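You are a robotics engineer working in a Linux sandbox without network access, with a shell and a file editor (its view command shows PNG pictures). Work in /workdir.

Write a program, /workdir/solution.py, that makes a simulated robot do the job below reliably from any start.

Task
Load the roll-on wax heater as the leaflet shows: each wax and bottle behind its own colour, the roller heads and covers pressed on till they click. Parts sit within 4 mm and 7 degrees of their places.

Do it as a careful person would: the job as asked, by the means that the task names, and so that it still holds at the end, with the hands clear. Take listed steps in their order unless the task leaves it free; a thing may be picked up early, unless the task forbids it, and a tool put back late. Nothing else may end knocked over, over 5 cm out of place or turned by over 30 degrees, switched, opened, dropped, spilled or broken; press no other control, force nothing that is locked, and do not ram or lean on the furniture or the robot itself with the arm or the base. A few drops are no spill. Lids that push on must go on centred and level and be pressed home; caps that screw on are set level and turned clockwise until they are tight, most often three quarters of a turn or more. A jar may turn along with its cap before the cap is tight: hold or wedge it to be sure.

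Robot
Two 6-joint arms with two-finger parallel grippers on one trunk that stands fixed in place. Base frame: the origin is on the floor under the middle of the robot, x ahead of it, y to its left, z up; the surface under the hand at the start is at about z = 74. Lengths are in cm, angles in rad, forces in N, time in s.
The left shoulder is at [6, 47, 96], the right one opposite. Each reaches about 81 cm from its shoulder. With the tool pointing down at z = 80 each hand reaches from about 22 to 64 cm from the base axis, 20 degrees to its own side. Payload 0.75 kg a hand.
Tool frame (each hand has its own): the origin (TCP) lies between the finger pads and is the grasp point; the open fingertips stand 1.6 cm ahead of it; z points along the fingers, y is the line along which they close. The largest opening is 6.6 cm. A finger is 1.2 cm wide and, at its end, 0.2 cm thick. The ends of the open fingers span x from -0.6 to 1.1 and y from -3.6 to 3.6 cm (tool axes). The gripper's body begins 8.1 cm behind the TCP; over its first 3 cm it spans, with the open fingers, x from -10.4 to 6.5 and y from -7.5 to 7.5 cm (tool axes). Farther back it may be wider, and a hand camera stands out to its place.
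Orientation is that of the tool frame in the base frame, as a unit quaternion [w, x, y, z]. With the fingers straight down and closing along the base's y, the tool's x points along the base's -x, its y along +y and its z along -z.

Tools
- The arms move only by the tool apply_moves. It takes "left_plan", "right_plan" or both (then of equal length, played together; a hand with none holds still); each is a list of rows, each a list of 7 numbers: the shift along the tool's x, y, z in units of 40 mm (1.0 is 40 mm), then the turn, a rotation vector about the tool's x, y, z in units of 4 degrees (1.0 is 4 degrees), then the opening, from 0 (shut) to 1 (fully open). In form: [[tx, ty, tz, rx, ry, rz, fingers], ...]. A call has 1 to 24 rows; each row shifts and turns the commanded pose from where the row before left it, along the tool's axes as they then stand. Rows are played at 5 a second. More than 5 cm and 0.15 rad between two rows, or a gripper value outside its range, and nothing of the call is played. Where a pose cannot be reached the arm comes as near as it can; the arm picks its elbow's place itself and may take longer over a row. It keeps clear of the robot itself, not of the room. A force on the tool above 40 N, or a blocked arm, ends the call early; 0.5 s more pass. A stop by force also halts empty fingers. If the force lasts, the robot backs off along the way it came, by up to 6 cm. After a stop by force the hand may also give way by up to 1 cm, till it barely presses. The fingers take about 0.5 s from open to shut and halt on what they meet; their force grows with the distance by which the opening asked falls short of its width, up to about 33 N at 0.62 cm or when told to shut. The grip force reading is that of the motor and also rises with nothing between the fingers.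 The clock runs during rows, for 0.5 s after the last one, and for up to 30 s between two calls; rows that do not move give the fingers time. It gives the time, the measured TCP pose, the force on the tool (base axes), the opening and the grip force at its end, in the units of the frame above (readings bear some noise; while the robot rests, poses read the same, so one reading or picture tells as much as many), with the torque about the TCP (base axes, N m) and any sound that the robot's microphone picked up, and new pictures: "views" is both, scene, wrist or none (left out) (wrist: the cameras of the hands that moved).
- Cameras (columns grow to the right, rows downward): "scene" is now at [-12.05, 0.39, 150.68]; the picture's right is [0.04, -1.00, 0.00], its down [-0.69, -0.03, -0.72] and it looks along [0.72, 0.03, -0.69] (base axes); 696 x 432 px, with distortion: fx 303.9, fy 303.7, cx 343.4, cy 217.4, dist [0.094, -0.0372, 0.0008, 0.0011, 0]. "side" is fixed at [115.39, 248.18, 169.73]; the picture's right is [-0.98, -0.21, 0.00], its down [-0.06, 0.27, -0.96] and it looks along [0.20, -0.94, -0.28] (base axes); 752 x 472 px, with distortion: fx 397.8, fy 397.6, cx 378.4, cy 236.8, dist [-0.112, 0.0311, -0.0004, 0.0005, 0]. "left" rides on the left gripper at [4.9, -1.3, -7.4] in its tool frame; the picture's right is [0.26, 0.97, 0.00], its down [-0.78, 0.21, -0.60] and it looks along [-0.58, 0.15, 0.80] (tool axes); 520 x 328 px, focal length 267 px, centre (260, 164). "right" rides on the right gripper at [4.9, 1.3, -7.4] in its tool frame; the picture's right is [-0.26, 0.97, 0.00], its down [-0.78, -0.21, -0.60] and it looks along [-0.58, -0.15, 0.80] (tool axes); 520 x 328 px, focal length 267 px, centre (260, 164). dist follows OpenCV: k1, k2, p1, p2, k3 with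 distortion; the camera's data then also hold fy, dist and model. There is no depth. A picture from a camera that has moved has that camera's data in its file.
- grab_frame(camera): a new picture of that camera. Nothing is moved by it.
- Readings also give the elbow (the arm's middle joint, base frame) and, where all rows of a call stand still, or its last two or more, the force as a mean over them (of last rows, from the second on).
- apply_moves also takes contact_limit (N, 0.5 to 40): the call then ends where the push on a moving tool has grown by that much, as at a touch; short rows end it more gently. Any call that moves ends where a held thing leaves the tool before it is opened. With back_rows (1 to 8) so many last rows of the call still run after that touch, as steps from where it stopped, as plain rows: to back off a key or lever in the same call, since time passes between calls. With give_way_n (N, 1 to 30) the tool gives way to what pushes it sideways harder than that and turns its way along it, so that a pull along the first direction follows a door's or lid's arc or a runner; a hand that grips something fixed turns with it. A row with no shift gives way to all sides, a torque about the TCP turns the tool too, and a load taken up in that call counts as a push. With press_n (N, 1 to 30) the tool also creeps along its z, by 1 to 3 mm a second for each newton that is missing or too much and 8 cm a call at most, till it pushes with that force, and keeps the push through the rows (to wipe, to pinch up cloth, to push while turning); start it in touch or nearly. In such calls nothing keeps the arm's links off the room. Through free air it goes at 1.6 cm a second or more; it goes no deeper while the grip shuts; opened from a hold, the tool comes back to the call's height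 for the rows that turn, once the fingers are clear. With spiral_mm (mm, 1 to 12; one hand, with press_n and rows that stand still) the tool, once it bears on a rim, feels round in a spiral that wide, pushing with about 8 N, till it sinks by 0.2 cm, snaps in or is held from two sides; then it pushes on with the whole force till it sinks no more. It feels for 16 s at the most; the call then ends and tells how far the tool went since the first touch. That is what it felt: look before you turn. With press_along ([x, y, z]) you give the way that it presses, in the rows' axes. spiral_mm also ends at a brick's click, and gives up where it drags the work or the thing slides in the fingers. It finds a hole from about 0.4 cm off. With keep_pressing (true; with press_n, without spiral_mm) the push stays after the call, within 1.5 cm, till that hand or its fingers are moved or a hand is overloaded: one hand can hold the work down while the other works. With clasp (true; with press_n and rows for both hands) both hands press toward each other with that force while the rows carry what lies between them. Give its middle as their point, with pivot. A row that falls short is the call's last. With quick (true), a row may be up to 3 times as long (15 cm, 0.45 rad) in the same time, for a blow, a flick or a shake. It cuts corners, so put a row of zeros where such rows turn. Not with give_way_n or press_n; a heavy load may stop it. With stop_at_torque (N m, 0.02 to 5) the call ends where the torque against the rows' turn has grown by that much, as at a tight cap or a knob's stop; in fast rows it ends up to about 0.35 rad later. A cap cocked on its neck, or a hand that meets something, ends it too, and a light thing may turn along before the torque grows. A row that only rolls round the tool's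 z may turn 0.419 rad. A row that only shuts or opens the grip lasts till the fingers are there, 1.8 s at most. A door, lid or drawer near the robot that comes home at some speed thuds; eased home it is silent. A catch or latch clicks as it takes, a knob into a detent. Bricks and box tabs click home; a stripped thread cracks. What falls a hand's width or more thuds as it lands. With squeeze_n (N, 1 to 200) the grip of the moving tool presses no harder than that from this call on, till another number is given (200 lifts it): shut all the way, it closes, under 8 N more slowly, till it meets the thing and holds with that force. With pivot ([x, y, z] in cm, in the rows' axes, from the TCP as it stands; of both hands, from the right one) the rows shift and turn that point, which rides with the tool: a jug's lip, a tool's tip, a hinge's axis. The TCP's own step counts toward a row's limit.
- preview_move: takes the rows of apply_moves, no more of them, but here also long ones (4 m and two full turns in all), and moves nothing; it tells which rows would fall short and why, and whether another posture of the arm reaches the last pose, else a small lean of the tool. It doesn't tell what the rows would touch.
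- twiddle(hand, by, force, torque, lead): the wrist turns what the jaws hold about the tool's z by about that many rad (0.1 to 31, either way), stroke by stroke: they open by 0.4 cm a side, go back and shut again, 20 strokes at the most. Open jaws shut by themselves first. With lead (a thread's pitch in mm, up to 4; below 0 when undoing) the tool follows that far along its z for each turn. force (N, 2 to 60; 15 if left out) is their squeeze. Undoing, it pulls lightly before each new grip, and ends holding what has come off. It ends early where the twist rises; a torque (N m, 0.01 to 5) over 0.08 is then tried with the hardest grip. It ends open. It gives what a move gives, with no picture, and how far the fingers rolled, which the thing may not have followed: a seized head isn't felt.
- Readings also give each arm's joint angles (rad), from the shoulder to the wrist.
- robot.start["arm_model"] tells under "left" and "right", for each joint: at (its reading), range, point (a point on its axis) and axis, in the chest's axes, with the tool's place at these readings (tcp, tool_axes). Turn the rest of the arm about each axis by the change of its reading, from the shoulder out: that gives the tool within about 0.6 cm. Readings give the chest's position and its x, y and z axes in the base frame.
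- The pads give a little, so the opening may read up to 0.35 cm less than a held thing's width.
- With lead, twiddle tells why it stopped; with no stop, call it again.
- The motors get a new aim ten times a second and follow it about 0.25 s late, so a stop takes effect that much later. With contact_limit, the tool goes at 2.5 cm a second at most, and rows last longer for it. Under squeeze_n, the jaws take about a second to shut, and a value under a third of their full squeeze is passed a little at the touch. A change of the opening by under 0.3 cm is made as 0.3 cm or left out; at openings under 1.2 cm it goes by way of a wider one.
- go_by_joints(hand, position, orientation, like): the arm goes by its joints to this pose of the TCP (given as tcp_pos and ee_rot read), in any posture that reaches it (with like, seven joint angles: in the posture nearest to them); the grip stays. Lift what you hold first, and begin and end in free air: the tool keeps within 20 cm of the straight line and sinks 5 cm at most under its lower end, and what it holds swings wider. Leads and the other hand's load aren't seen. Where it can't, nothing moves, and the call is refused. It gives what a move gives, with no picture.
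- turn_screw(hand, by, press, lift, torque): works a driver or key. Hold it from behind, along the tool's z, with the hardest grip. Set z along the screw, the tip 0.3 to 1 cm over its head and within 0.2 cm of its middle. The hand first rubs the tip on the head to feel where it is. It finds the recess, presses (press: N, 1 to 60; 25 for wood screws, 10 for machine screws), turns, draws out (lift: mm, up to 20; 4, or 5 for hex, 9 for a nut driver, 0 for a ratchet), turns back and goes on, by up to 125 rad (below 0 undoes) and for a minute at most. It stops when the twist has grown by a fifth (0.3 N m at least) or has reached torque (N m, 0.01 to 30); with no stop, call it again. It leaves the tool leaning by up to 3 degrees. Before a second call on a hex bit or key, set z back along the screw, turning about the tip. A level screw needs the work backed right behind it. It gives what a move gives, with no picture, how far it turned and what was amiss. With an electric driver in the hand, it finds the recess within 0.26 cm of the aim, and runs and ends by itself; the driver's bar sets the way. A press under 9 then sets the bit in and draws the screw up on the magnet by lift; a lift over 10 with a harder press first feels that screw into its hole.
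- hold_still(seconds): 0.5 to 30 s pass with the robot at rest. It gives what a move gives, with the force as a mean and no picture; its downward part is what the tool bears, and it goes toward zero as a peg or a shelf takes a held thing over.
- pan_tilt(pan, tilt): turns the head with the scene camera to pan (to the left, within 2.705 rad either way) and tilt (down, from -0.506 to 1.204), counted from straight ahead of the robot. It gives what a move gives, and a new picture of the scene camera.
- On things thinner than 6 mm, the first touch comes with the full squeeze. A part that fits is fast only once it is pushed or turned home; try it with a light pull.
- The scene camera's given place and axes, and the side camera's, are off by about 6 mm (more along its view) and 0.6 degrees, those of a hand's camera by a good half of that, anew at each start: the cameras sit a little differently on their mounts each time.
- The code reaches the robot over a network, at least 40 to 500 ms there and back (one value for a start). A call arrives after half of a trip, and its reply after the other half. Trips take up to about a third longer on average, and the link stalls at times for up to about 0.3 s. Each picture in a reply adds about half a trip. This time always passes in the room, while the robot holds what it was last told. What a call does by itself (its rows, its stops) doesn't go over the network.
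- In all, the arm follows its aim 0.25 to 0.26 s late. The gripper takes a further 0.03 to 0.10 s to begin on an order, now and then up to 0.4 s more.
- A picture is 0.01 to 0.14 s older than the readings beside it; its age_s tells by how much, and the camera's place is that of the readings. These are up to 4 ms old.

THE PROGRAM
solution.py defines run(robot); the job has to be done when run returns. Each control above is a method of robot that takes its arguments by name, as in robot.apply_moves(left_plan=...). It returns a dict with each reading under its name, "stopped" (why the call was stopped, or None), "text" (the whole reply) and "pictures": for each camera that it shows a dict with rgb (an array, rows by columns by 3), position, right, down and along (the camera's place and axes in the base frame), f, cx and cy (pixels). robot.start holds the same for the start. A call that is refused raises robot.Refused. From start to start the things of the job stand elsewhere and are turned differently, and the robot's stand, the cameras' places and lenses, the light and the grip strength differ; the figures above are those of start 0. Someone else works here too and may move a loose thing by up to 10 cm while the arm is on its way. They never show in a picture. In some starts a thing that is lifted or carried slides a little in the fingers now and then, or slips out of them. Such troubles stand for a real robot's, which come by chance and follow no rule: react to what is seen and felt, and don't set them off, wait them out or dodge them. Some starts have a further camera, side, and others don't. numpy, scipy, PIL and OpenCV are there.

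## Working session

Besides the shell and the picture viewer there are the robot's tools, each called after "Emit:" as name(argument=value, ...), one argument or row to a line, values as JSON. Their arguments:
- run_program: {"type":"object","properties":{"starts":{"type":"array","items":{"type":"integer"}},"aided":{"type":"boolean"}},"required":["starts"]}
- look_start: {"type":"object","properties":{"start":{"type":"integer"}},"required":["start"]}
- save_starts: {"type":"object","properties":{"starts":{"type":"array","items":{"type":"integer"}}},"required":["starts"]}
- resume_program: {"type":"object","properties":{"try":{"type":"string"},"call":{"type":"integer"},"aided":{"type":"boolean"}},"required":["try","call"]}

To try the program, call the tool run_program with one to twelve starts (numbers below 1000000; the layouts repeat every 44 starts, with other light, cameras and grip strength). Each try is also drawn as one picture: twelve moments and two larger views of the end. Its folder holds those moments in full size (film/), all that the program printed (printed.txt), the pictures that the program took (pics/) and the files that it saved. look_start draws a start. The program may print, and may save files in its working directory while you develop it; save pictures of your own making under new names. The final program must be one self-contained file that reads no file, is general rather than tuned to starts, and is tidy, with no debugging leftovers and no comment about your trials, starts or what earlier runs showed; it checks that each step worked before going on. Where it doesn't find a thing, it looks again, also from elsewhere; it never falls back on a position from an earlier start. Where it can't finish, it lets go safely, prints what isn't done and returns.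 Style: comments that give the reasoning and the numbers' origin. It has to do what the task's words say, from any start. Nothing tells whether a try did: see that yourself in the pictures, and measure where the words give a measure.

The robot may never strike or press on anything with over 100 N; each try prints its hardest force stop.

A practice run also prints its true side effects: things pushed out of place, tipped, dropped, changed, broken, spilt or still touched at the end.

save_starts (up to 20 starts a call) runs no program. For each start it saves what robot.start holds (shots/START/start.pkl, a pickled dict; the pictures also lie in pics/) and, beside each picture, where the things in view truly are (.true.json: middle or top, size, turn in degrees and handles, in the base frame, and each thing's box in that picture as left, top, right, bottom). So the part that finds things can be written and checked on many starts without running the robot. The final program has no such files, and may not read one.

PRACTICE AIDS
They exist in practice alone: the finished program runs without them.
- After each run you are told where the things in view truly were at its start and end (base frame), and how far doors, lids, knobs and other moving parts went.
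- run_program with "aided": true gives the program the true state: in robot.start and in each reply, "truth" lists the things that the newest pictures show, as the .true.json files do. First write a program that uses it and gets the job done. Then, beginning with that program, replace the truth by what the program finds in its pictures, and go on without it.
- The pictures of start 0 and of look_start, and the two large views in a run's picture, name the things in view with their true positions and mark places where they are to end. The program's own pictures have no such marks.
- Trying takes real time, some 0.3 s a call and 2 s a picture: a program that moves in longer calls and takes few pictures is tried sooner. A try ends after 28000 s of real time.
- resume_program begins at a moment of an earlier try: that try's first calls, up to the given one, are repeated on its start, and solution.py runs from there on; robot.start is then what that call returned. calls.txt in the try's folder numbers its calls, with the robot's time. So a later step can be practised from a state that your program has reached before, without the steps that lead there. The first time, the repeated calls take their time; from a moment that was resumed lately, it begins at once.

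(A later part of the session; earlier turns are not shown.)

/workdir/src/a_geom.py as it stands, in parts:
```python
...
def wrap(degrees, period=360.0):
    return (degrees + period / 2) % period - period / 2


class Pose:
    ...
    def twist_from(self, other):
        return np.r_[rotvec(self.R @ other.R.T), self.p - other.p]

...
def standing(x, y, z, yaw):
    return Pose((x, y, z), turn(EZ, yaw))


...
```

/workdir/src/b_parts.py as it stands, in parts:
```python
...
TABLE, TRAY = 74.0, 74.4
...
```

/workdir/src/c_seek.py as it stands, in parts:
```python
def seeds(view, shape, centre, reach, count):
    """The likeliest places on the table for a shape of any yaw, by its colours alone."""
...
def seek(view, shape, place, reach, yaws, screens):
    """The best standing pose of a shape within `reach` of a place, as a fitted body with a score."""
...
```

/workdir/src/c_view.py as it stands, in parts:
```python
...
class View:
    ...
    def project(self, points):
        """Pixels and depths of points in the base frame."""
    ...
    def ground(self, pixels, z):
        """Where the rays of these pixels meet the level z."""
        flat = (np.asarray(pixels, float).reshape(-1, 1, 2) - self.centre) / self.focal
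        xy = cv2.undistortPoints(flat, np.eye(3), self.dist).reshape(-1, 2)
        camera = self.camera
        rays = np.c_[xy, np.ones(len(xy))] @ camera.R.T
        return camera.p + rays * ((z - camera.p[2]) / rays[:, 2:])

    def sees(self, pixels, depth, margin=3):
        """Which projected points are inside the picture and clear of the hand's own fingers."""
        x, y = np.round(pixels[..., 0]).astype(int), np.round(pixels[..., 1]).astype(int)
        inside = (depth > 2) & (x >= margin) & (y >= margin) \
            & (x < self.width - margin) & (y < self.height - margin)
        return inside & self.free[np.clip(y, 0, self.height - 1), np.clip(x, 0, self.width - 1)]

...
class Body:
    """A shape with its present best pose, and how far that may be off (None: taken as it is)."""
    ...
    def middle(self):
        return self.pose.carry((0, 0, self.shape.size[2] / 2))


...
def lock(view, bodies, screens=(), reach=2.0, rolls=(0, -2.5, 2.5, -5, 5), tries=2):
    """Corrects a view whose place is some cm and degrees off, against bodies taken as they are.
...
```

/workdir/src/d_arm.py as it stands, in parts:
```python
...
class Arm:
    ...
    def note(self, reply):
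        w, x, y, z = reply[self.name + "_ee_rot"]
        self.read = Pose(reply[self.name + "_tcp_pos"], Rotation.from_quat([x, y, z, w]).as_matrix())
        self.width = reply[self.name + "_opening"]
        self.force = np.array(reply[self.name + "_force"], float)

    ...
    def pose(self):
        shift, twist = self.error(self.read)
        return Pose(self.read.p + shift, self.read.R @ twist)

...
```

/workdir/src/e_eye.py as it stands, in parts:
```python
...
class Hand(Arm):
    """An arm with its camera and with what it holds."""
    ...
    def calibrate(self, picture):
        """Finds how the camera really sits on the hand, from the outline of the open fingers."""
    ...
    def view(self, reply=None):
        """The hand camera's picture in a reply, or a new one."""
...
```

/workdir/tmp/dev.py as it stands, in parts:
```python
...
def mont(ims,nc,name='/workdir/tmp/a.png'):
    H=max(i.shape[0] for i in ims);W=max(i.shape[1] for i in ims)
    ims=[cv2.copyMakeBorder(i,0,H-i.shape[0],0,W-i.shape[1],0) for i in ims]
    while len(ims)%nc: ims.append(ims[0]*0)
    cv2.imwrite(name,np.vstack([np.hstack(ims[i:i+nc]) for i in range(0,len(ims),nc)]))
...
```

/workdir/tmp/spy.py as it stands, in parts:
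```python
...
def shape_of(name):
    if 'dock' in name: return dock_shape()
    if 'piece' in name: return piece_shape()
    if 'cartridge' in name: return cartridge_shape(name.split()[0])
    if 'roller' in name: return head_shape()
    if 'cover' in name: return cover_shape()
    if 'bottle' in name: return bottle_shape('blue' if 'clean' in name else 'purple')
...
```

```bash
cd /workdir && cat src/d_arm.py src/e_eye.py tmp/spy.py tmp/dev.py
```

```text
# -------------------------------------------------------------------- arms
DOWN = np.diag([-1.0, 1.0, -1.0])
WIDEST = 6.6


class Trouble(Exception):
    """A step did not go as it should."""


class Arm:
    """One arm. Poses given to it are true ones; it allows for the errors of its readings.

    Joints, in rad: waist, upper arm from the vertical, bend of the elbow, forearm roll, wrist
    pitch, tool roll. The last three meet in one point, so the joints follow in closed form."""
    # The ranges of robot.start["arm_model"] with a margin. Below 25 degrees of bend the elbow is
    # too near its full stretch, and below 20 degrees of pitch the two rolls fall in line.
    LOWEST = np.radians([-120, -60, 25, -165, 20, -168])
    HIGHEST = np.radians([120, 78, 150, 165, 122, 168])
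    # Friction holds each joint this far short of its command (rad, going down and going up),
    # and the motors give way by this stiffness (N cm per rad). Both are read off the readings.
    LAG = np.array([[-2, -14, -7, -3, -3, -4], [2, 7, 6, 3, 4, 4]]) / 1000
    STIFFNESS = np.array([60, 240, 220, 25, 110, 10]) * 100.0
    # The longest step of a row (cm, rad): within the limits of apply_moves, and gentle to a load.
    STRIDE, SWING = 3.0, 0.12

    def __init__(self, robot, name):
        self.robot, self.name = robot, name
        self.side = 1 if name == "left" else -1
        model = robot.start["arm_model"][name]
        points = np.array(model["point"] + [model["tcp"]]) + robot.start["chest position"]
        self.shoulder = points[1]
        self.upper, self.fore, self.hand = np.linalg.norm(np.diff(points[[1, 3, 5, 7]], axis=0), axis=1)
        self.note(robot.start)
        self.command = self.aim = self.read
        self.fingers = 1.0
        self.lag, self.trim = np.zeros(6), np.zeros(6)
        self.errors = [(self.joints(self.read), np.zeros(3), np.eye(3))]

    def note(self, reply):
        w, x, y, z = reply[self.name + "_ee_rot"]
        self.read = Pose(reply[self.name + "_tcp_pos"], Rotation.from_quat([x, y, z, w]).as_matrix())
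        self.width = reply[self.name + "_opening"]
        self.force = np.array(reply[self.name + "_force"], float)

    def wrist(self, pose):
        return pose.p - self.hand * pose.R[:, 2]

    def joints(self, pose):
        way = self.wrist(pose) - self.shoulder
        span = np.linalg.norm(way)
        waist, slope = np.arctan2(way[1], way[0]), np.arccos(way[2] / span)
        upper, fore = (slope + s * np.arccos(min((a * a + span * span - b * b) / (2 * a * span), 1))
                       for s, a, b in ((-1, self.upper, self.fore), (1, self.fore, self.upper)))
        wrist = Rotation.from_euler("ZY", [waist, fore]).inv() * Rotation.from_matrix(pose.R)
        return np.r_[waist, upper, fore - upper, wrist.as_euler("ZYZ")]

    def forward(self, q):
        """The tool's pose at these joints, and how its twist follows from their changes."""
        upper, fore = Rotation.from_euler("ZY", [[q[0], q[1]], [q[0], q[1] + q[2]]]).as_matrix()
        R = fore @ Rotation.from_euler("ZYZ", q[3:]).as_matrix()
        elbow = self.shoulder + self.upper * upper[:, 2]
        wrist = elbow + self.fore * fore[:, 2]
        tool = Pose(wrist + self.hand * R[:, 2], R)
        axes = np.array([EZ, upper[:, 1], upper[:, 1], fore[:, 2], fore @ (-np.sin(q[3]), np.cos(q[3]), 0), R[:, 2]])
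        levers = tool.p - np.array([self.shoulder, self.shoulder, elbow, wrist, wrist, wrist])
        return tool, np.c_[axes, np.cross(axes, levers)].T

    def reaches(self, pose, spare=0.0):
        q, spare = self.joints(pose), np.radians(spare)
        return bool(np.all((q > self.LOWEST + spare) & (q < self.HIGHEST - spare)))

    def error(self, pose):
        """The readings' error (shift, turn in tool axes) as seen in the likest posture; newer wins."""
        q = self.joints(pose)
        ages = np.arange(len(self.errors))[::-1]
        gaps = [np.linalg.norm(q - known[0]) for known in self.errors] + 0.15 * ages / (ages + 1.0)
        return self.errors[np.argmin(gaps)][1:]

    @property
    def pose(self):
        shift, twist = self.error(self.read)
        return Pose(self.read.p + shift, self.read.R @ twist)

    def learn(self, view):
        """Keeps the error of the readings that a fitted picture of this hand shows."""
        self.errors.append((self.joints(view.read), view.frame.p - view.read.p, view.read.R.T @ view.frame.R))

    def as_read(self, pose):
        shift, twist = self.error(pose)
        return Pose(pose.p - shift, pose.R @ twist.T)

    def between(self, a, b, stride):
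        """Poses from a to b. The wrist goes straight, which keeps it within reach; the tool turns
        as it would by even steps of the joints, which keeps those within their ranges."""
        qa, qb, wa, wb = self.joints(a), self.joints(b), self.wrist(a), self.wrist(b)
        turning = np.linalg.norm(b.twist_from(a)[:3]) > 0.5 or np.abs(qb - qa).max() > 2.5
        for count in range(1, 200):
            poses = [a]
            for s in np.arange(1, count + 1) / count:
                R = self.forward(qa + s * (qb - qa))[0].R if turning else a.moved(s * b.twist_from(a)).R
                poses.append(Pose(wa + s * (wb - wa) + self.hand * R[:, 2], R))
            steps = np.array([n.twist_from(m) for m, n in zip(poses, poses[1:])])
            if np.all(np.linalg.norm(steps.reshape(-1, 2, 3), axis=2) <= (self.SWING, stride)):
                return poses[1:]

    def play(self, commands, still=0, **options):
        """Commands these poses row by row and rests for `still` rows. Gives the last reply."""
        rows = []
        for pose in list(commands) + [commands[-1] if commands else self.command] * still:
            step = self.command.inverse() * pose
            rows.append([*map(float, np.r_[step.p, np.degrees(rotvec(step.R))] / 4), float(self.fingers)])
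            self.command = pose
        views = options.pop("views", "none")
        for first in range(0, len(rows), 24):
            reply = self.robot.apply_moves(**{self.name + "_plan": rows[first:first + 24]}, **options,
                                           views=views if first + 24 >= len(rows) else "none")
            self.note(reply)
            if reply["stopped"] or "out of reach" in reply["text"]:
                # A call that ends early leaves the command where the tool is.
                self.command = self.aim = self.read
                raise Trouble(f"the {self.name} arm stopped: {reply['stopped'] or 'out of reach'}")
        return reply

    def lead(self, start, aim, push=(0, 0, 0)):
        """The command that brings the tool from `start` to `aim` against the joints' friction,
        and there pushes with the force `push` (N, base axes).

        A joint with less than one step of its encoder to go (1.5 mrad) keeps its present lead."""
        q = self.joints(aim)
        way = q - self.joints(start)
        self.lag = np.select([way < -0.0015, way > 0.0015], self.LAG, self.lag)
        give = self.forward(q)[1][3:].T @ push / self.STIFFNESS
        return self.forward(q + self.lag + give)[0].moved(self.trim)

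    def go(self, *poses, stride=STRIDE, push=(0, 0, 0), **options):
        """Moves through these true poses, to within a few millimetres."""
        aims = [self.as_read(pose) for pose in poses]
        if not all(self.reaches(aim, -4) for aim in aims):
            raise Trouble(f"a pose is beyond the {self.name} arm's reach")
        if np.linalg.norm(aims[-1].p - self.read.p) > 12:
            self.trim = np.zeros(6)
        commands = [self.command]
        for aim in aims:
            start = ([self.aim] + self.between(self.aim, aim, stride))[-2]
            commands += self.between(commands[-1], self.lead(start, aim, push), stride)
            self.aim = aim
        return self.play(commands[1:], still=1, **options)

    def settle(self, pose, heading, point=np.zeros(3), within=0.1, **options):
        """Goes to a pose in free air, till a point that rides with the tool reads `within` cm of
        its place (height counts half).

        Every joint comes in from the side that it will leave behind when the tool goes on along
        `heading`. So its friction acts alike each time, and the miss can be trimmed away."""
        q = self.joints(pose)
        onward = np.sign(self.joints(pose.shifted(heading)) - q)
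        run_up = self.forward(q - onward * (0.004, 0.016, 0.012, 0.005, 0.006, 0))[0]
        for _ in range(4):
            reply = self.go(run_up, run_up, pose, stride=1.0, **options)
            # The turn's miss varies by half a degree from call to call, so it counts for less.
            self.trim = self.trim + np.repeat([0.4, 0.8], 3) * self.aim.twist_from(self.read)
            if np.linalg.norm((self.read.carry(point) - self.aim.carry(point)) * (1, 1, 0.5)) < within:
                break
        return reply

    def pulled_in(self, pose):
        """The pose, shifted level toward the shoulder as far as the arm's length asks."""
        for _ in range(40):
            if self.joints(pose)[2] > self.LOWEST[2]:
                break
            pose = pose.shifted(0.5 * unit((self.shoulder - self.wrist(pose)) * (1, 1, 0)))
        return pose

    def grip(self, width, **options):
        """Sets the opening (cm) and waits for the fingers."""
        self.fingers = np.clip(width / WIDEST, 0, 1)
        return self.play([], still=3, **options)


# ------------------------------------------------------------------- hands
class Hand(Arm):
    """An arm with its camera and with what it holds."""

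    def __init__(self, robot, name):
        super().__init__(robot, name)
        self.mount, self.held, self.hold = None, None, None

    def calibrate(self, picture):
        """Finds how the camera really sits on the hand, from the outline of the open fingers."""
        view = View(picture, self.read, sigmas(0.4, 0.4, 0.35, 0.35))
        view.frame = view.prior = view.mount
        view.mount = Pose()
        fingers = Body(finger_outline(), Pose())
        lock(view, [fingers], reach=1.2, rolls=[0])
        fit([view], [fingers], blurs=(2, 1.3, 0.8))
        if self.mount is None or fingers.support > self.mount_support:
            self.mount, self.mount_support = view.frame, fingers.support

    def view(self, reply=None):
        """The hand camera's picture in a reply, or a new one."""
        picture = (reply or self.robot.grab_frame(camera=self.name))["pictures"][self.name]
        if self.mount is None:
            self.calibrate(picture)
        view = View(picture, self.read, sigmas(1.5, 2, 0.5, 0.4))
        view.mount, view.hand = self.mount, self
        view.frame = view.prior = self.pose
        covered = np.zeros((view.height, view.width), np.uint8)
        for side in (-1, 1):
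            corners = [c for z in (1.7, -5) for c in finger_corners(self.width, side, z)]
            pixels = view.project(view.frame.carry(corners))[0]
            cv2.fillConvexPoly(covered, cv2.convexHull(pixels.round().astype(np.int32)), 1)
        view.free = cv2.dilate(covered, np.ones((7, 7), np.uint8)) == 0
        return view

    def aimed(self, target, azimuth, elevation, distance, below=0):
        """The pose whose camera looks at the target toward this azimuth, from this far above.

        The target then lies `below` degrees from the picture's middle, away from the fingers."""
        ray = turn(EZ, azimuth) @ turn(EY, elevation) @ EX
        # The camera's axis is tipped 36 degrees from the tool's z, and 8.6 to one side.
        R = turn(EZ, azimuth) @ turn(EY, elevation - below - 54) @ DOWN
        return Pose(target - distance * ray - R @ self.mount.p, R)

    @property
    def body(self):
        return Body(gripper_shape(self.width), self.pose)


import pickle
np.set_printoptions(precision=2,suppress=True,linewidth=200)
class Spy:
    def __init__(s,robot): s.r=robot; s.start=robot.start; s.Refused=robot.Refused; s.log=[]; s.tag=''
    def __getattr__(s,n):
        def f(**k):
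            r=getattr(s.r,n)(**k); s.log.append(dict(r,tag=s.tag,call=n,args=k)); s.last=r; return r
        return f
def shape_of(name):
    if 'dock' in name: return dock_shape()
    if 'piece' in name: return piece_shape()
    if 'cartridge' in name: return cartridge_shape(name.split()[0])
    if 'roller' in name: return head_shape()
    if 'cover' in name: return cover_shape()
    if 'bottle' in name: return bottle_shape('blue' if 'clean' in name else 'purple')
def run(robot):
    robot=Spy(robot)
    try: work(robot)
    finally: pickle.dump(robot.log,open('log.pkl','wb'))
import pickle,json,sys,time,glob
for f in ('a_geom','b_shapes','b_parts','c_view','c_seek','d_arm','e_eye','spy'): exec(open(f'/workdir/{"tmp" if f=="spy" else "src"}/{f}.py').read())
def tool(r,h):
    q=r[h+'_ee_rot']; return Pose(r[h+'_tcp_pos'],Rotation.from_quat([*q[1:],q[0]]).as_matrix())
def draw(view,bodies,sc=3,crop=None,flip=True,text='',gamma=.8,screens=()):
    im=cv2.resize((255*(view.rgb[:,:,::-1]/255.)**gamma).astype('u1'),None,fx=sc,fy=sc,interpolation=cv2.INTER_CUBIC)
    for b in bodies:
        t=Trace(view,b,[*bodies,*screens])
        if not len(t): continue
        t.search(3); w=t.misfit(.7)[2]
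        for p,a,k in zip(t.pixels,t.along,w):
            p=(p+.5)*sc-.5
            cv2.line(im,tuple(((p-a*2)*8).astype(int)),tuple(((p+a*2)*8).astype(int)),(0,255,255) if k>.5 else (0,0,255),1,cv2.LINE_AA,3)
    if flip: im=im[::-1,::-1]
    if crop: x,y,w,h=[int(c*sc) for c in crop]; im=im[y:y+h,x:x+w]
    im=np.ascontiguousarray(im); cv2.putText(im,text,(5,20),0,.6,(0,255,255),1)
    return im
def mont(ims,nc,name='/workdir/tmp/a.png'):
    H=max(i.shape[0] for i in ims);W=max(i.shape[1] for i in ims)
    ims=[cv2.copyMakeBorder(i,0,H-i.shape[0],0,W-i.shape[1],0) for i in ims]
    while len(ims)%nc: ims.append(ims[0]*0)
    cv2.imwrite(name,np.vstack([np.hstack(ims[i:i+nc]) for i in range(0,len(ims),nc)]))
def truth_of(s):
    T={}
    for f in glob.glob(f'/workdir/shots/{s}/pics/*.true.json'):
        for t in json.load(open(f))['things']: T[(t['name'],tuple(t['centre']))]=t
    return list(T.values())
```

```bash
cd /workdir && cat tmp/x3.py tmp/x4.py tmp/t3.py; ls runs/008_start1 runs/008_start1/pics | head -40; cat runs/008_start1/calls.txt
```

```text
def work(robot):
    L,R=Hand(robot,'left'),Hand(robot,'right')
    for h in (L,R): h.calibrate(robot.start['pictures'][h.name])
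    L.go(Pose((24,55,100),DOWN))
    h=R
    for P in (Pose((30,-22,90),turn(EX,22)@turn(EZ,90)@DOWN),):
        for d in ((0,0,0),(0,0,-3),(.2,0,0),(0,.2,0),(-.1,-.1,0),(0,0,-.5),(.15,-.15,-.5),(0,0,.3),(-.3,0,-.3),(0,0,-2)):
            P=P.shifted(d)
            for i in range(3):
                h.go(P); g=h.pose.twist_from(P); print(d,i,np.degrees(g[:3]),g[3:]*10,h.trim)
    robot.tag='back'
    h.go(h.aimed(np.array([18,-15,76.]),120,30,25),views='wrist')
    robot.tag=''
    h.go(Pose((30,-22,95),DOWN))
    T=robot.start['truth']
    B=[]
    for t in T:
        if shape_of(t['name']):
            b=Body(shape_of(t['name']),standing(*t['centre'][:2],t['foot_top_z'][0],t['yaw']),sigmas(.05,2,.5,.03)); b.name=t['name']; B.append(b)
    dock=[b for b in B if 'dock' in b.name][0]
    grasp=Pose((0,.76,RIM-.1),turn(EY,-20)@DOWN)
    G=dock.pose*grasp
    v=h.view(h.go(G.shifted((0,0,8)),views='wrist'))
    lock(v,[dock]); fit([v],[dock]); h.learn(v); print('dock',dock.pose.p,dock.pose.yaw,dock.support,v.frame.twist_from(v.read))
    G=dock.pose*grasp
    h.settle(G.shifted((0,0,3))); r=h.go(G.shifted((0,0,2.5))); r=h.go(G.shifted((0,0,3.5))); print('empty up',r['right_force']); r=h.go(G); print('empty down',r['right_force']);r=h.grip(0)
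    a=dock.pose
    for z in (.5,1,1.5,2,2.5,2):
        r=h.go(G.shifted((0,0,z)),free=False); print(z,h.pose.p-G.p,h.force,r['right_ft_torque'],h.width)
    robot.tag='lifted'
    r=h.go(G.shifted((0,0,2)),free=False,views='both');print([t for t in r['truth'] if 'dock' in t['name']])
    path=[standing(41,-7,TABLE+2,a.yaw)]+[standing(41,-7,TABLE+2,y) for y in np.linspace(a.yaw,-30,4)[1:]]+[standing(38,-7,TABLE+2,-60),standing(36,-7,TABLE+2,-90),standing(28,-7,TABLE+2,-90),standing(28,0,TABLE+2,-90)]
    for p in path:
        r=h.go(p*grasp,free=False,stride=1.5,views='scene'); print(p.p,p.yaw,h.force,r['right_ft_torque'],h.width,[(t['centre'],t['yaw'],t['tilt']) for t in r['truth'] if 'dock' in t['name']])
    h.go(standing(28,0,TABLE,-90)*grasp,free=False)
    h.grip(6.6)
    r=h.go(h.pose.shifted((0,0,10)),views='both'); print([t for t in r['truth'] if 'dock' in t['name']])
    h.go(Pose((30,-22,100),DOWN))
def work(robot):
    L,R=Hand(robot,'left'),Hand(robot,'right')
    for h in (L,R): h.calibrate(robot.start['pictures'][h.name]); print(h.mount.p,h.mount_support)
    R.go(Pose((24,-55,100),DOWN))
    for h,ys in ((L,(8,21,34,47)),(R,(-3,-16,-29,-42))):
        for y in ys:
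            h.go(h.pulled_in(h.aimed(np.array([55,y,78.]),0,66,32)),views='wrist'); print(np.degrees(h.joints(h.read)),h.read.p)
        h.go(Pose((24,55*h.side,100),DOWN))
exec(open('/workdir/tmp/dev.py').read())
ims=[]
for s in (5,3,8,34,13,2):
    r=pickle.load(open(f'shots/{s}/start.pkl','rb')); T=truth_of(s)
    pic=r['pictures']['scene']; v=View(pic,Pose(pic['position']),sigmas(.6,.6,.6,.6))
    t0=time.time(); out=[]
    for name,n in (('bottle clean',1),('bottle oil',1),('aloe cartridge',1),('honey cartridge',1),('rose cartridge',1),('piece',3),('roller',3),('cover',3)):
        sh=shape_of(name)
        C=[seek(v,sh,p,2.2,[0] if 'bottle' in name else range(0,180,15),[]) for p in seeds(v,sh,np.array([54,0,TRAY]),62,14) if 30<p[0]<76]
        C.sort(key=lambda b:-b.score); K=[]
        for b in C:
            if all(np.linalg.norm(b.pose.p-k.pose.p)>2.5 for k in K): K.append(b)
        txt=[]
        for b in K[:n+2]:
            t=min([t for t in T if all(w in t['name'] for w in name.split())],key=lambda t:np.linalg.norm(t['centre'][:2]-b.pose.p[:2]),default=None)
            txt.append('%.2f/%.2f/%.2f d%.1f y%.0f'%(b.edges,b.colours,b.support,np.linalg.norm(t['centre'][:2]-b.pose.p[:2]),wrap(b.pose.yaw-t['yaw'],180)) if t else '-')
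        print(s,name,' | '.join(txt)); out+=K[:n]
    print(time.time()-t0)
    c=v.project(np.array([54,0,77.]))[0]
    ims.append(draw(v,out,2.5,(max(c[0]-180,0),max(c[1]-65,0),360,130),flip=False))
mont(ims,2)
runs/008_start1:
calls.txt
film
film.png
log.pkl
pics
printed.txt
solution.py

runs/008_start1/pics:
000_left.json
000_left.png
000_right.json
000_right.png
000_scene.json
000_scene.png
000_side.json
000_side.png
002_left.json
002_left.png
004_left.json
004_left.png
005_left.json
005_left.png
006_left.json
006_left.png
009_right.json
009_right.png
011_right.json
011_right.png
012_right.json
012_right.png
013_right.json
013_right.png
1 3.5 s apply_moves
2 5.3 s apply_moves
3 7.2 s apply_moves
4 9.4 s apply_moves
5 11.6 s apply_moves
6 14.4 s apply_moves
7 18.9 s apply_moves
8 20.9 s apply_moves
9 23.1 s apply_moves
10 25.2 s apply_moves
11 28.2 s apply_moves
```

View /workdir/start0/pics/000_scene.png

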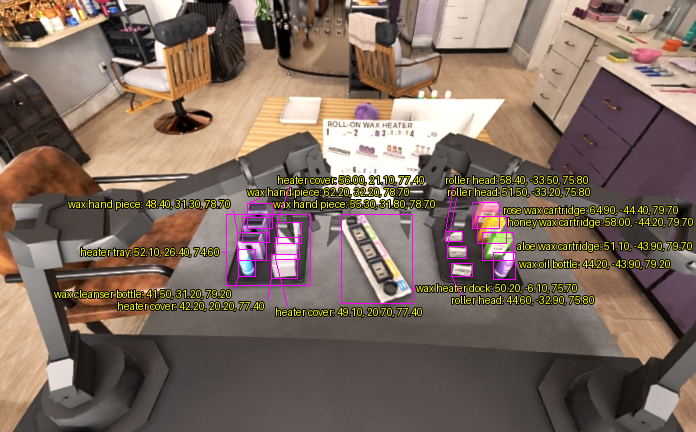

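```bash
cd /workdir && cat > tmp/t4.py <<'EOF'
exec(open('/workdir/tmp/dev.py').read())
s=int(sys.argv[1])
log=pickle.load(open(f'runs/008_start{s}/log.pkl','rb'))
ims=[]
for r in log:
    for n,p in r.get('pictures',{}).items(): ims.append(np.ascontiguousarray(p['rgb'][::-1,::-1,::-1]))
ims=ims[3::-1]+ims[4:]
mont(ims,4)
EOF
python3 tmp/t4.py 1
```

```text
(no output)
```

View /workdir/tmp/a.png

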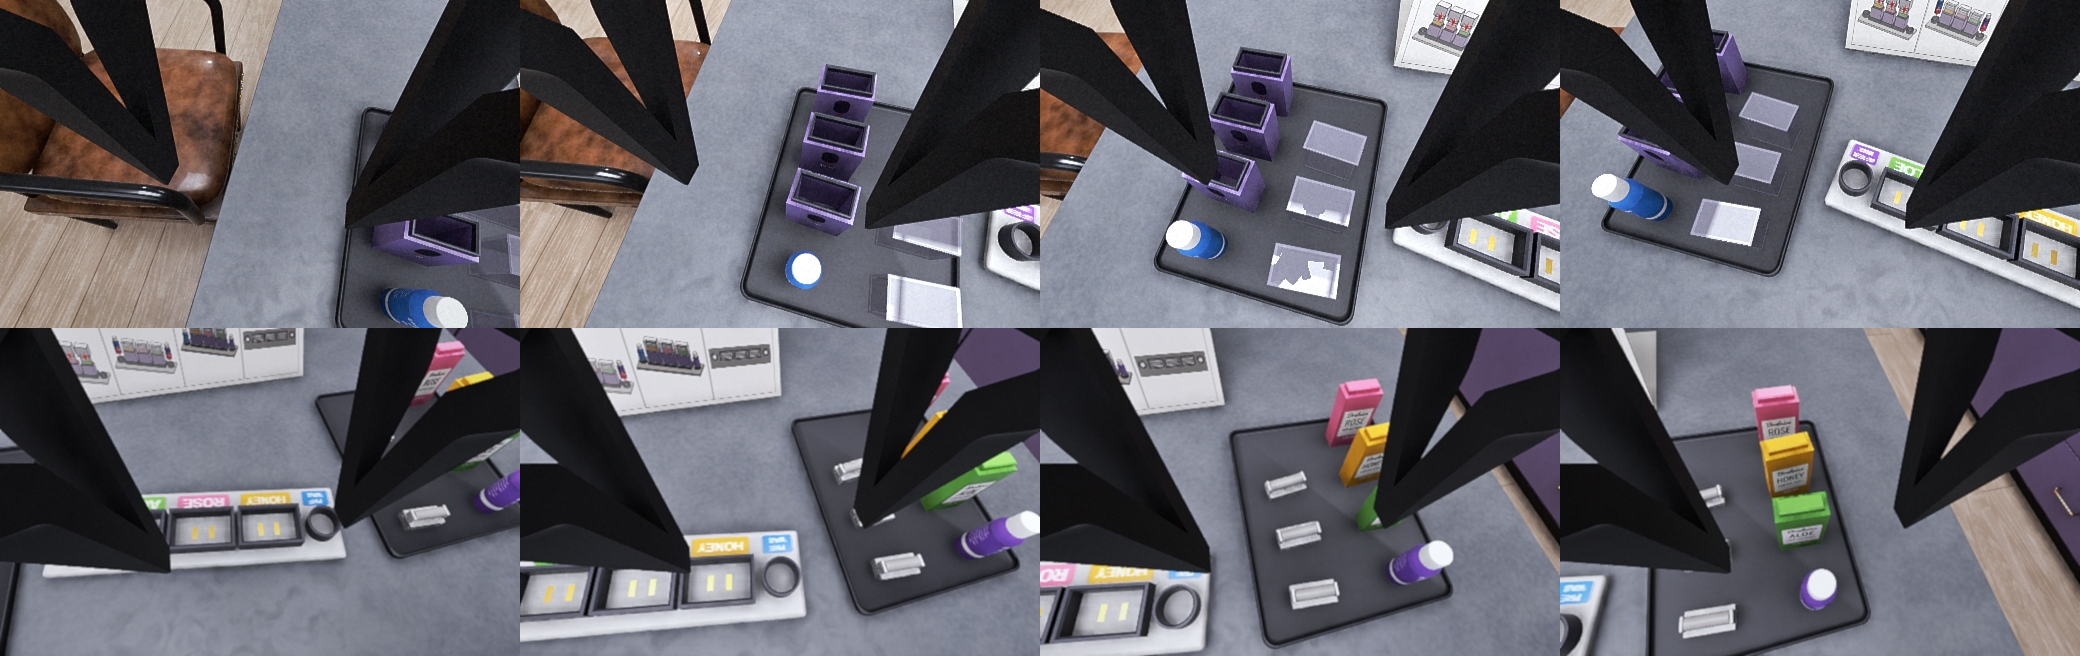

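```bash
cd /workdir && cat >> tmp/dev.py <<'EOF'
class Dummy:
    def __init__(s,start): s.start=start
def sweep_views(s,run='008'):
    st=pickle.load(open(f'/workdir/shots/{s}/start.pkl','rb')); rob=Dummy(st)
    H={n:Hand(rob,n) for n in ('left','right')}
    for n,h in H.items(): h.calibrate(st['pictures'][n])
    V=[];T={}
    for r in pickle.load(open(f'/workdir/runs/{run}_start{s}/log.pkl','rb')):
        for n in r.get('pictures',{}):
            H[n].note(r); V.append(H[n].view(r))
            for t in r.get('truth',[]): T[(t['name'],tuple(np.round(t['centre'][:2],0)))]=t
    return H,V,list(T.values())
def true_bodies(T):
    B=[]
    for t in T:
        if shape_of(t['name']):
            b=Body(shape_of(t['name']),standing(*t['centre'][:2],t['foot_top_z'][0],t['yaw'])); b.name=t['name']; B.append(b)
    return B
EOF
cat > tmp/t5.py <<'EOF'
exec(open('/workdir/tmp/dev.py').read())
for s in (1,3,5,8,11,14,20,30,32,34):
    H,V,T=sweep_views(s); B=true_bodies(T)
    print(s,len(B),[round(h.mount_support,2) for h in H.values()])
    for v in V[1:3]+V[5:7]:
        c=v.ground([260,200],78)[0]
        near=[b for b in B if v.sees(*v.project(b.middle[None]))[0]]
        sup=lock(v,near,reach=4); g=v.frame.twist_from(v.read)
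        print('  ',v.hand.name,'%.2f'%sup,np.degrees(g[:3]),g[3:],'ground',(v.ground([260,200],78)[0]-c)[:2])
EOF
time python3 tmp/t5.py
```

```text
1 15 [np.float64(0.82), np.float64(0.84)]
   left 0.81 [-1.46  0.56 -1.76] [ 0.01 -0.02  0.15] ground [-0.12 -0.96]
   left 0.81 [-1.43 -0.01 -1.53] [-0.02 -0.15 -0.01] ground [ 0.02 -1.04]
   right 0.81 [-1.81 -2.22  0.53] [ 0.07 -0.12  0.14] ground [ 1.47 -0.84]
   right 0.77 [-3.56 -1.93  0.71] [ 0.13  0.23 -0.2 ] ground [ 1.29 -1.01]
3 15 [np.float64(0.69), np.float64(0.7)]
   left 0.76 [ 0.38  1.94 -1.54] [0.05 0.31 0.02] ground [-0.79 -0.01]
   left 0.69 [ 1.09  1.66 -1.32] [-0.06 -0.28  0.5 ] ground [-0.48 -0.17]
   right 0.79 [ 0.08  0.47 -0.03] [ 0.02  0.08 -0.04] ground [-0.24  0.14]
   right 0.81 [-0.03  0.05 -0.08] [ 0.02  0.14 -0.05] ground [-0.04  0.12]
5 15 [np.float64(0.72), np.float64(0.8)]
   left 0.65 [ 0.95 -2.27  0.89] [ 0.1  -0.45 -0.13] ground [1.12 0.22]
   left 0.65 [ 1.15 -2.59  0.53] [ 0.09 -0.18 -0.2 ] ground [1.3  0.48]
   right 0.77 [-3.52  0.61 -1.07] [-0.03 -0.76  0.03] ground [-0.22 -2.34]
   right 0.75 [-3.93  1.23 -1.25] [ 0.07 -0.28 -0.01] ground [-0.45 -2.03]
8 15 [np.float64(0.8), np.float64(0.78)]
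   left 0.79 [ 1.58 -1.    0.25] [ 0.14  0.29 -0.02] ground [0.68 0.98]
   left 0.68 [ 3.59 -1.29 -0.08] [-0.06 -0.25  0.29] ground [0.99 1.24]
   right 0.82 [-1.81 -2.2   5.39] [ 0.19 -0.19 -0.06] ground [1.8  0.43]
   right 0.78 [-3.38 -1.73  6.09] [ 0.18  0.05 -0.2 ] ground [1.57 0.29]
11 15 [np.float64(0.57), np.float64(0.8)]
   left 0.84 [ 0.93 -0.93 -0.03] [ 0.33 -0.12  0.35] ground [1.06 0.35]
   left 0.77 [ 2.31 -0.81 -0.74] [ 0.37  0.04 -0.4 ] ground [0.74 0.68]
   right 0.77 [3.26 0.79 3.59] [-0.3   0.35  0.27] ground [-0.44  2.49]
   right 0.77 [ 3.29 -0.12  3.06] [-0.16  0.35  0.12] ground [0.05 2.37]
14 15 [np.float64(0.68), np.float64(0.77)]
   left 0.69 [-3.34  3.73  1.16] [-0.21 -0.59  0.14] ground [-2.17 -1.7 ]
   left 0.80 [-6.64  3.15  1.81] [ 0.11 -0.06  0.54] ground [-1.5  -2.17]
   right 0.81 [-2.    0.16  1.16] [ 0.03 -0.05 -0.13] ground [ 0.08 -0.48]
   right 0.82 [-1.85  0.5   1.13] [-0.   -0.06 -0.07] ground [-0.11 -0.44]
20 15 [np.float64(0.54), np.float64(0.73)]
   left 0.78 [-0.99  0.07  3.26] [ 0.13 -0.29 -1.16] ground [-0.92 -0.13]
   left 0.74 [-0.15 -0.94  3.32] [ 0.03 -0.5  -1.2 ] ground [-0.54  0.05]
   right 0.76 [ 2.9   1.59 -1.16] [-0.07  0.26 -0.06] ground [-1.05  1.13]
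   right 0.77 [ 3.68  0.6  -1.72] [-0.05  0.21  0.18] ground [-0.49  1.16]
30 15 [np.float64(0.69), np.float64(0.76)]
   left 0.76 [ 2.31 -2.26 -1.24] [ 0.3  -0.15  0.2 ] ground [1.87 0.6 ]
   left 0.74 [ 3.44 -2.32 -1.57] [ 0.22 -0.04 -0.19] ground [1.7  0.97]
   right 0.76 [0.26 0.26 2.  ] [0.09 0.01 0.04] ground [0.13 0.62]
   right 0.78 [0.08 0.11 1.96] [ 0.06  0.04 -0.01] ground [0.15 0.58]
32 15 [np.float64(0.75), np.float64(0.83)]
   left 0.78 [ 0.77 -0.13 -0.92] [-0.03  0.28  0.41] ground [0.4  0.45]
   left 0.78 [ 1.42  0.16 -0.58] [ 0.13  0.07 -0.11] ground [0.1  0.44]
   right 0.79 [ 0.21 -1.74  1.09] [-0.07  0.43 -0.25] ground [0.72 0.73]
   right 0.79 [-0.02 -1.9   1.07] [-0.02  0.26 -0.18] ground [0.93 0.46]
34 15 [np.float64(0.83), np.float64(0.8)]
   left 0.78 [ 3.37 -0.3   0.57] [ 0.28  0.21 -0.16] ground [0.49 1.64]
   left 0.79 [2.38 0.46 0.45] [0.29 0.45 0.23] ground [0.28 1.52]
   right 0.72 [-1.81  1.77 -3.34] [ 0.14 -0.28  0.07] ground [-0.95 -1.72]
   right 0.76 [-1.11  1.66 -3.69] [ 0.09 -0.21  0.04] ground [-1.02 -1.45]
real	0m19.402s
user	0m19.058s
sys	0m0.476s
```

```bash
cd /workdir && cat > tmp/t6.py <<'EOF'
exec(open('/workdir/tmp/dev.py').read())
N={'piece':4,'cover':5,'roller':6,'honey cartridge':2,'rose cartridge':2,'aloe cartridge':2,'bottle clean':2,'bottle oil':3}
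SH={n:shape_of(n) for n in N}
rows=[]
for s in map(int,sys.argv[1:]):
    H,V,T=sweep_views(s); B=true_bodies(T); t0=time.time()
    for k,v in enumerate(V):
        near=[b for b in B if v.sees(*v.project(b.middle[None]))[0]]
        w=copy.copy(v)
        if near: lock(w,near,reach=4)
        C=[]
        c=v.ground([260,180],TRAY)[0]
        for name,n in N.items():
            sh=SH[name]
            for p in seeds(v,sh,c,30,n):
                if not 30<p[0]<78: continue
                b=seek(v,sh,p,2.0,[0] if 'bottle' in name else range(0,180,15),[]); b.name=name; C.append(b)
        for b in C:
            p=w.ground(v.project(b.middle[None])[0],b.middle[2])[0]
            t=min([t for t in B if all(x in t.name for x in b.name.split())],key=lambda t:np.linalg.norm(t.pose.p[:2]-p[:2]))
            o=min(B,key=lambda t:np.linalg.norm(t.pose.p[:2]-p[:2]))
            rows.append((s,k,b.name,b.edges,b.colours,b.support,b.shown,np.linalg.norm(t.pose.p[:2]-p[:2]),wrap(b.pose.yaw-t.pose.yaw,180) if 'bottle' not in b.name else 0,B.index(t),o.name,*p[:2]))
    print(s,time.time()-t0)
pickle.dump(rows,open(f'tmp/det{sys.argv[1]}.pkl','wb'))
EOF
(OMP_NUM_THREADS=1 python3 tmp/t6.py 1 3 5 8 11 & OMP_NUM_THREADS=1 python3 tmp/t6.py 14 20 30 32 34; wait)
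cat > tmp/t7.py <<'EOF'
import pickle,numpy as np
np.set_printoptions(precision=2,suppress=True,linewidth=200)
R=pickle.load(open('tmp/det1.pkl','rb'))+pickle.load(open('tmp/det14.pkl','rb'))
for name in sorted({r[2] for r in R}):
    good=[r for r in R if r[2]==name and r[7]<1.0 and abs(r[8])<12]; bad=[r for r in R if r[2]==name and not(r[7]<1.0 and abs(r[8])<12)]
    best={}
    for r in good: best[(r[0],r[9])]=max(best.get((r[0],r[9]),r),r,key=lambda r:r[3])
    print(name,'found',len(best),'of',30 if name in('piece','cover','roller') else 10)
    for r in sorted(best.values(),key=lambda r:r[3])[:4]: print('   low ',r[:2],np.array(r[3:9]))
    for r in sorted(bad,key=lambda r:-r[3])[:5]: print('   BAD ',r[:2],np.array(r[3:9]),r[10],np.array(r[11:]))
EOF
python3 tmp/t7.py
```

```text
14 8.448645114898682
20 8.558616876602173
30 8.643158435821533
32 8.724091053009033
34 8.99281620979309
1 8.623751878738403
3 9.372241020202637
5 8.811264753341675
8 9.006936073303223
11 8.238991022109985
aloe cartridge found 10 of 10
   low  (5, 6) [ 0.36  1.    0.65 83.56  0.08  0.01]
   low  (20, 7) [ 0.37  1.    0.67 68.43  0.18  2.69]
   low  (11, 6) [ 0.42  1.    0.72 73.67  0.08 -1.26]
   low  (8, 6) [ 0.43  1.    0.68 63.83  0.07 -6.65]
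   BAD  (8, 4) [  0.44   0.05   0.64  73.39  34.68 -43.98] wax heater dock [43.13 -5.25]
   BAD  (1, 0) [ 0.34  0.12  0.65 50.75 48.08 -9.35] wax heater dock [49.88  4.06]
   BAD  (20, 6) [ 0.29  0.1   0.57 45.16 36.31 82.77] wax heater dock [44.68 -6.59]
   BAD  (8, 4) [  0.29   0.2    0.56  74.78  34.56 -43.85] wax heater dock [43.48 -5.29]
   BAD  (11, 0) [ 0.29  0.27  0.67 49.53 32.87 62.79] wax heater dock [54.75  3.84]
bottle clean found 10 of 10
   low  (14, 2) [ 0.39  0.9   0.55 40.01  0.34  0.  ]
   low  (30, 2) [ 0.49  0.98  0.65 30.04  0.15  0.  ]
   low  (11, 1) [ 0.51  1.    0.79 24.36  0.35  0.  ]
   low  (5, 2) [ 0.51  1.    0.67 31.54  0.1   0.  ]
   BAD  (30, 6) [ 0.57  0.4   0.8  31.99 73.99  0.  ] wax oil bottle [ 43.52 -36.77]
   BAD  (30, 5) [ 0.56  0.31  0.84 42.37 74.01  0.  ] wax oil bottle [ 43.5  -36.79]
   BAD  (32, 4) [ 0.55  0.25  0.8  17.61 75.59  0.  ] wax oil bottle [ 44.22 -24.39]
   BAD  (34, 4) [ 0.53  0.4   0.79 34.91 75.49  0.  ] wax oil bottle [ 38.99 -23.47]
   BAD  (14, 5) [ 0.52  0.4   0.79 32.16 76.37  0.  ] wax oil bottle [ 44.21 -24.37]
bottle oil found 10 of 10
   low  (5, 6) [ 0.49  1.    0.7  33.86  0.16  0.  ]
   low  (8, 5) [ 0.49  0.76  0.75 43.93  0.08  0.  ]
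   low  (11, 6) [ 0.49  0.89  0.63 30.93  0.14  0.  ]
   low  (34, 4) [ 0.53  0.99  0.79 34.9   0.08  0.  ]
   BAD  (20, 0) [ 0.37  1.    0.7   8.25 77.36  0.  ] wax hand piece [65.46 31.49]
   BAD  (8, 0) [ 0.36  1.    0.77  7.5  71.31  0.  ] wax hand piece [48.37 31.88]
   BAD  (3, 3) [ 0.33  1.    0.71 14.26 78.71  0.  ] wax hand piece [56.83 38.39]
   BAD  (11, 1) [ 0.32  1.    0.7   8.51 75.74  0.  ] wax hand piece [69.2  43.75]
   BAD  (30, 0) [ 0.31  1.    0.81  8.32 75.26  0.  ] wax hand piece [69.3 33.9]
cover found 20 of 30
   low  (14, 3) [ 0.46  0.75  0.59 42.41  0.53 -6.53]
   low  (14, 0) [ 0.48  0.95  0.63 44.38  0.24  0.03]
   low  (1, 1) [ 0.48  0.69  0.81 42.78  0.08  1.85]
   low  (1, 1) [ 0.49  0.9   0.76 41.67  0.07  1.7 ]
   BAD  (11, 1) [  0.45   0.93   0.71  34.51   1.79 -88.63] heater cover [57.49 34.86]
   BAD  (30, 1) [  0.43   0.8    0.59  47.33   1.96 -83.91] heater cover [61.36 24.93]
   BAD  (30, 2) [ 0.42  0.6   0.67 39.74 11.05  8.78] wax hand piece [64.89 36.89]
   BAD  (5, 0) [ 0.41  1.    0.64 31.55  1.82 89.96] heater cover [56.71 25.15]
   BAD  (1, 2) [ 0.4   0.36  0.69 43.25 10.43 -0.7 ] wax hand piece [50.55 31.77]
honey cartridge found 8 of 10
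   low  (5, 6) [ 0.32  0.89  0.63 77.    0.05  0.03]
   low  (30, 6) [ 0.37  0.94  0.8  83.71  0.01 -2.18]
   low  (8, 6) [ 0.39  1.    0.72 83.85  0.07 -6.28]
   low  (11, 6) [ 0.42  0.72  0.66 76.92  0.1  -1.3 ]
   BAD  (3, 0) [ 0.32  0.06  0.57 65.67 47.72 21.98] wax heater dock [43.09  6.33]
   BAD  (20, 6) [ 0.31  0.71  0.54 56.42  1.52 53.6 ] honey wax cartridge [ 56.3  -42.45]
   BAD  (32, 0) [  0.31   0.42   0.64  51.83  39.16 -78.12] wax heater dock [54.87 15.03]
   BAD  (34, 1) [ 0.29  0.59  0.51 49.37 44.99 39.45] wax heater dock [43.36 20.28]
   BAD  (1, 5) [  0.29   0.31   0.45  68.34  31.25 -18.34] wax heater dock [ 48.96 -14.08]
piece found 26 of 30
   low  (3, 0) [  0.2    0.61   0.57  46.63   0.91 -10.92]
   low  (5, 1) [ 0.26  1.    0.51 70.03  0.74 -0.52]
   low  (32, 3) [ 0.31  0.77  0.64 65.37  0.09  1.52]
   low  (1, 3) [ 0.31  1.    0.61 57.2   0.1   5.77]
   BAD  (5, 0) [  0.37   0.33   0.71   9.05   1.58 -47.76] wax hand piece [70.52 36.76]
   BAD  (20, 6) [  0.35   0.08   0.63  54.05  51.73 -81.16] roller head [ 78.32 -17.35]
   BAD  (11, 1) [  0.34   0.63   0.55  33.33   4.03 -55.89] wax hand piece [67.89 43.21]
   BAD  (11, 1) [ 0.34  0.67  0.71  9.53  1.41 43.94] wax hand piece [68.8  45.83]
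   BAD  (14, 4) [  0.33   0.67   0.56  16.67  75.97 -61.03] wax oil bottle [ 46.08 -24.11]
roller found 29 of 30
   low  (1, 5) [ 0.39  0.33  0.74 16.89  0.11 -3.28]
   low  (20, 5) [ 0.4   0.82  0.76 41.11  0.11  1.62]
   low  (8, 5) [ 0.4   1.    0.76 34.98  0.06 -6.  ]
   low  (5, 5) [ 0.4   0.82  0.69 39.13  0.02  3.25]
   BAD  (30, 7) [  0.46   0.6    0.76   9.89  19.02 -70.61] roller head [ 77.5  -24.12]
   BAD  (20, 2) [ 0.46  0.87  0.72 31.9  51.08 14.47] heater cover [42.93 19.88]
   BAD  (5, 2) [ 0.4   0.96  0.46 45.31 54.02 10.28] heater cover [48.44 26.12]
   BAD  (5, 2) [ 0.4   0.9   0.47 44.39 54.02 10.81] heater cover [48.43 26.12]
   BAD  (32, 6) [ 0.37  0.83  0.75 36.83  9.95 -3.63] honey wax cartridge [ 59.31 -23.17]
rose cartridge found 10 of 10
   low  (11, 6) [ 0.31  0.63  0.6  74.01  0.18  0.46]
   low  (8, 7) [ 0.34  0.77  0.63 79.74  0.08 -7.55]
   low  (5, 7) [ 0.34  0.74  0.55 78.44  0.1   0.38]
   low  (34, 6) [ 0.37  0.89  0.68 82.59  0.1   5.15]
   BAD  (11, 0) [ 0.33  0.39  0.7  39.67 37.75 58.66] wax heater dock [52.5  4.5]
   BAD  (32, 0) [  0.33   0.46   0.68  55.23  40.56 -73.75] wax heater dock [49.1  13.36]
   BAD  (34, 1) [ 0.32  0.    0.61 35.81 43.67 49.66] wax heater dock [46.61 17.66]
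   BAD  (3, 6) [ 0.31  0.68  0.52 73.27  1.72 72.42] rose wax cartridge [ 66.11 -37.78]
   BAD  (11, 4) [ 0.27  0.54  0.58 42.01  3.5  73.05] rose wax cartridge [ 67.5  -26.45]
```

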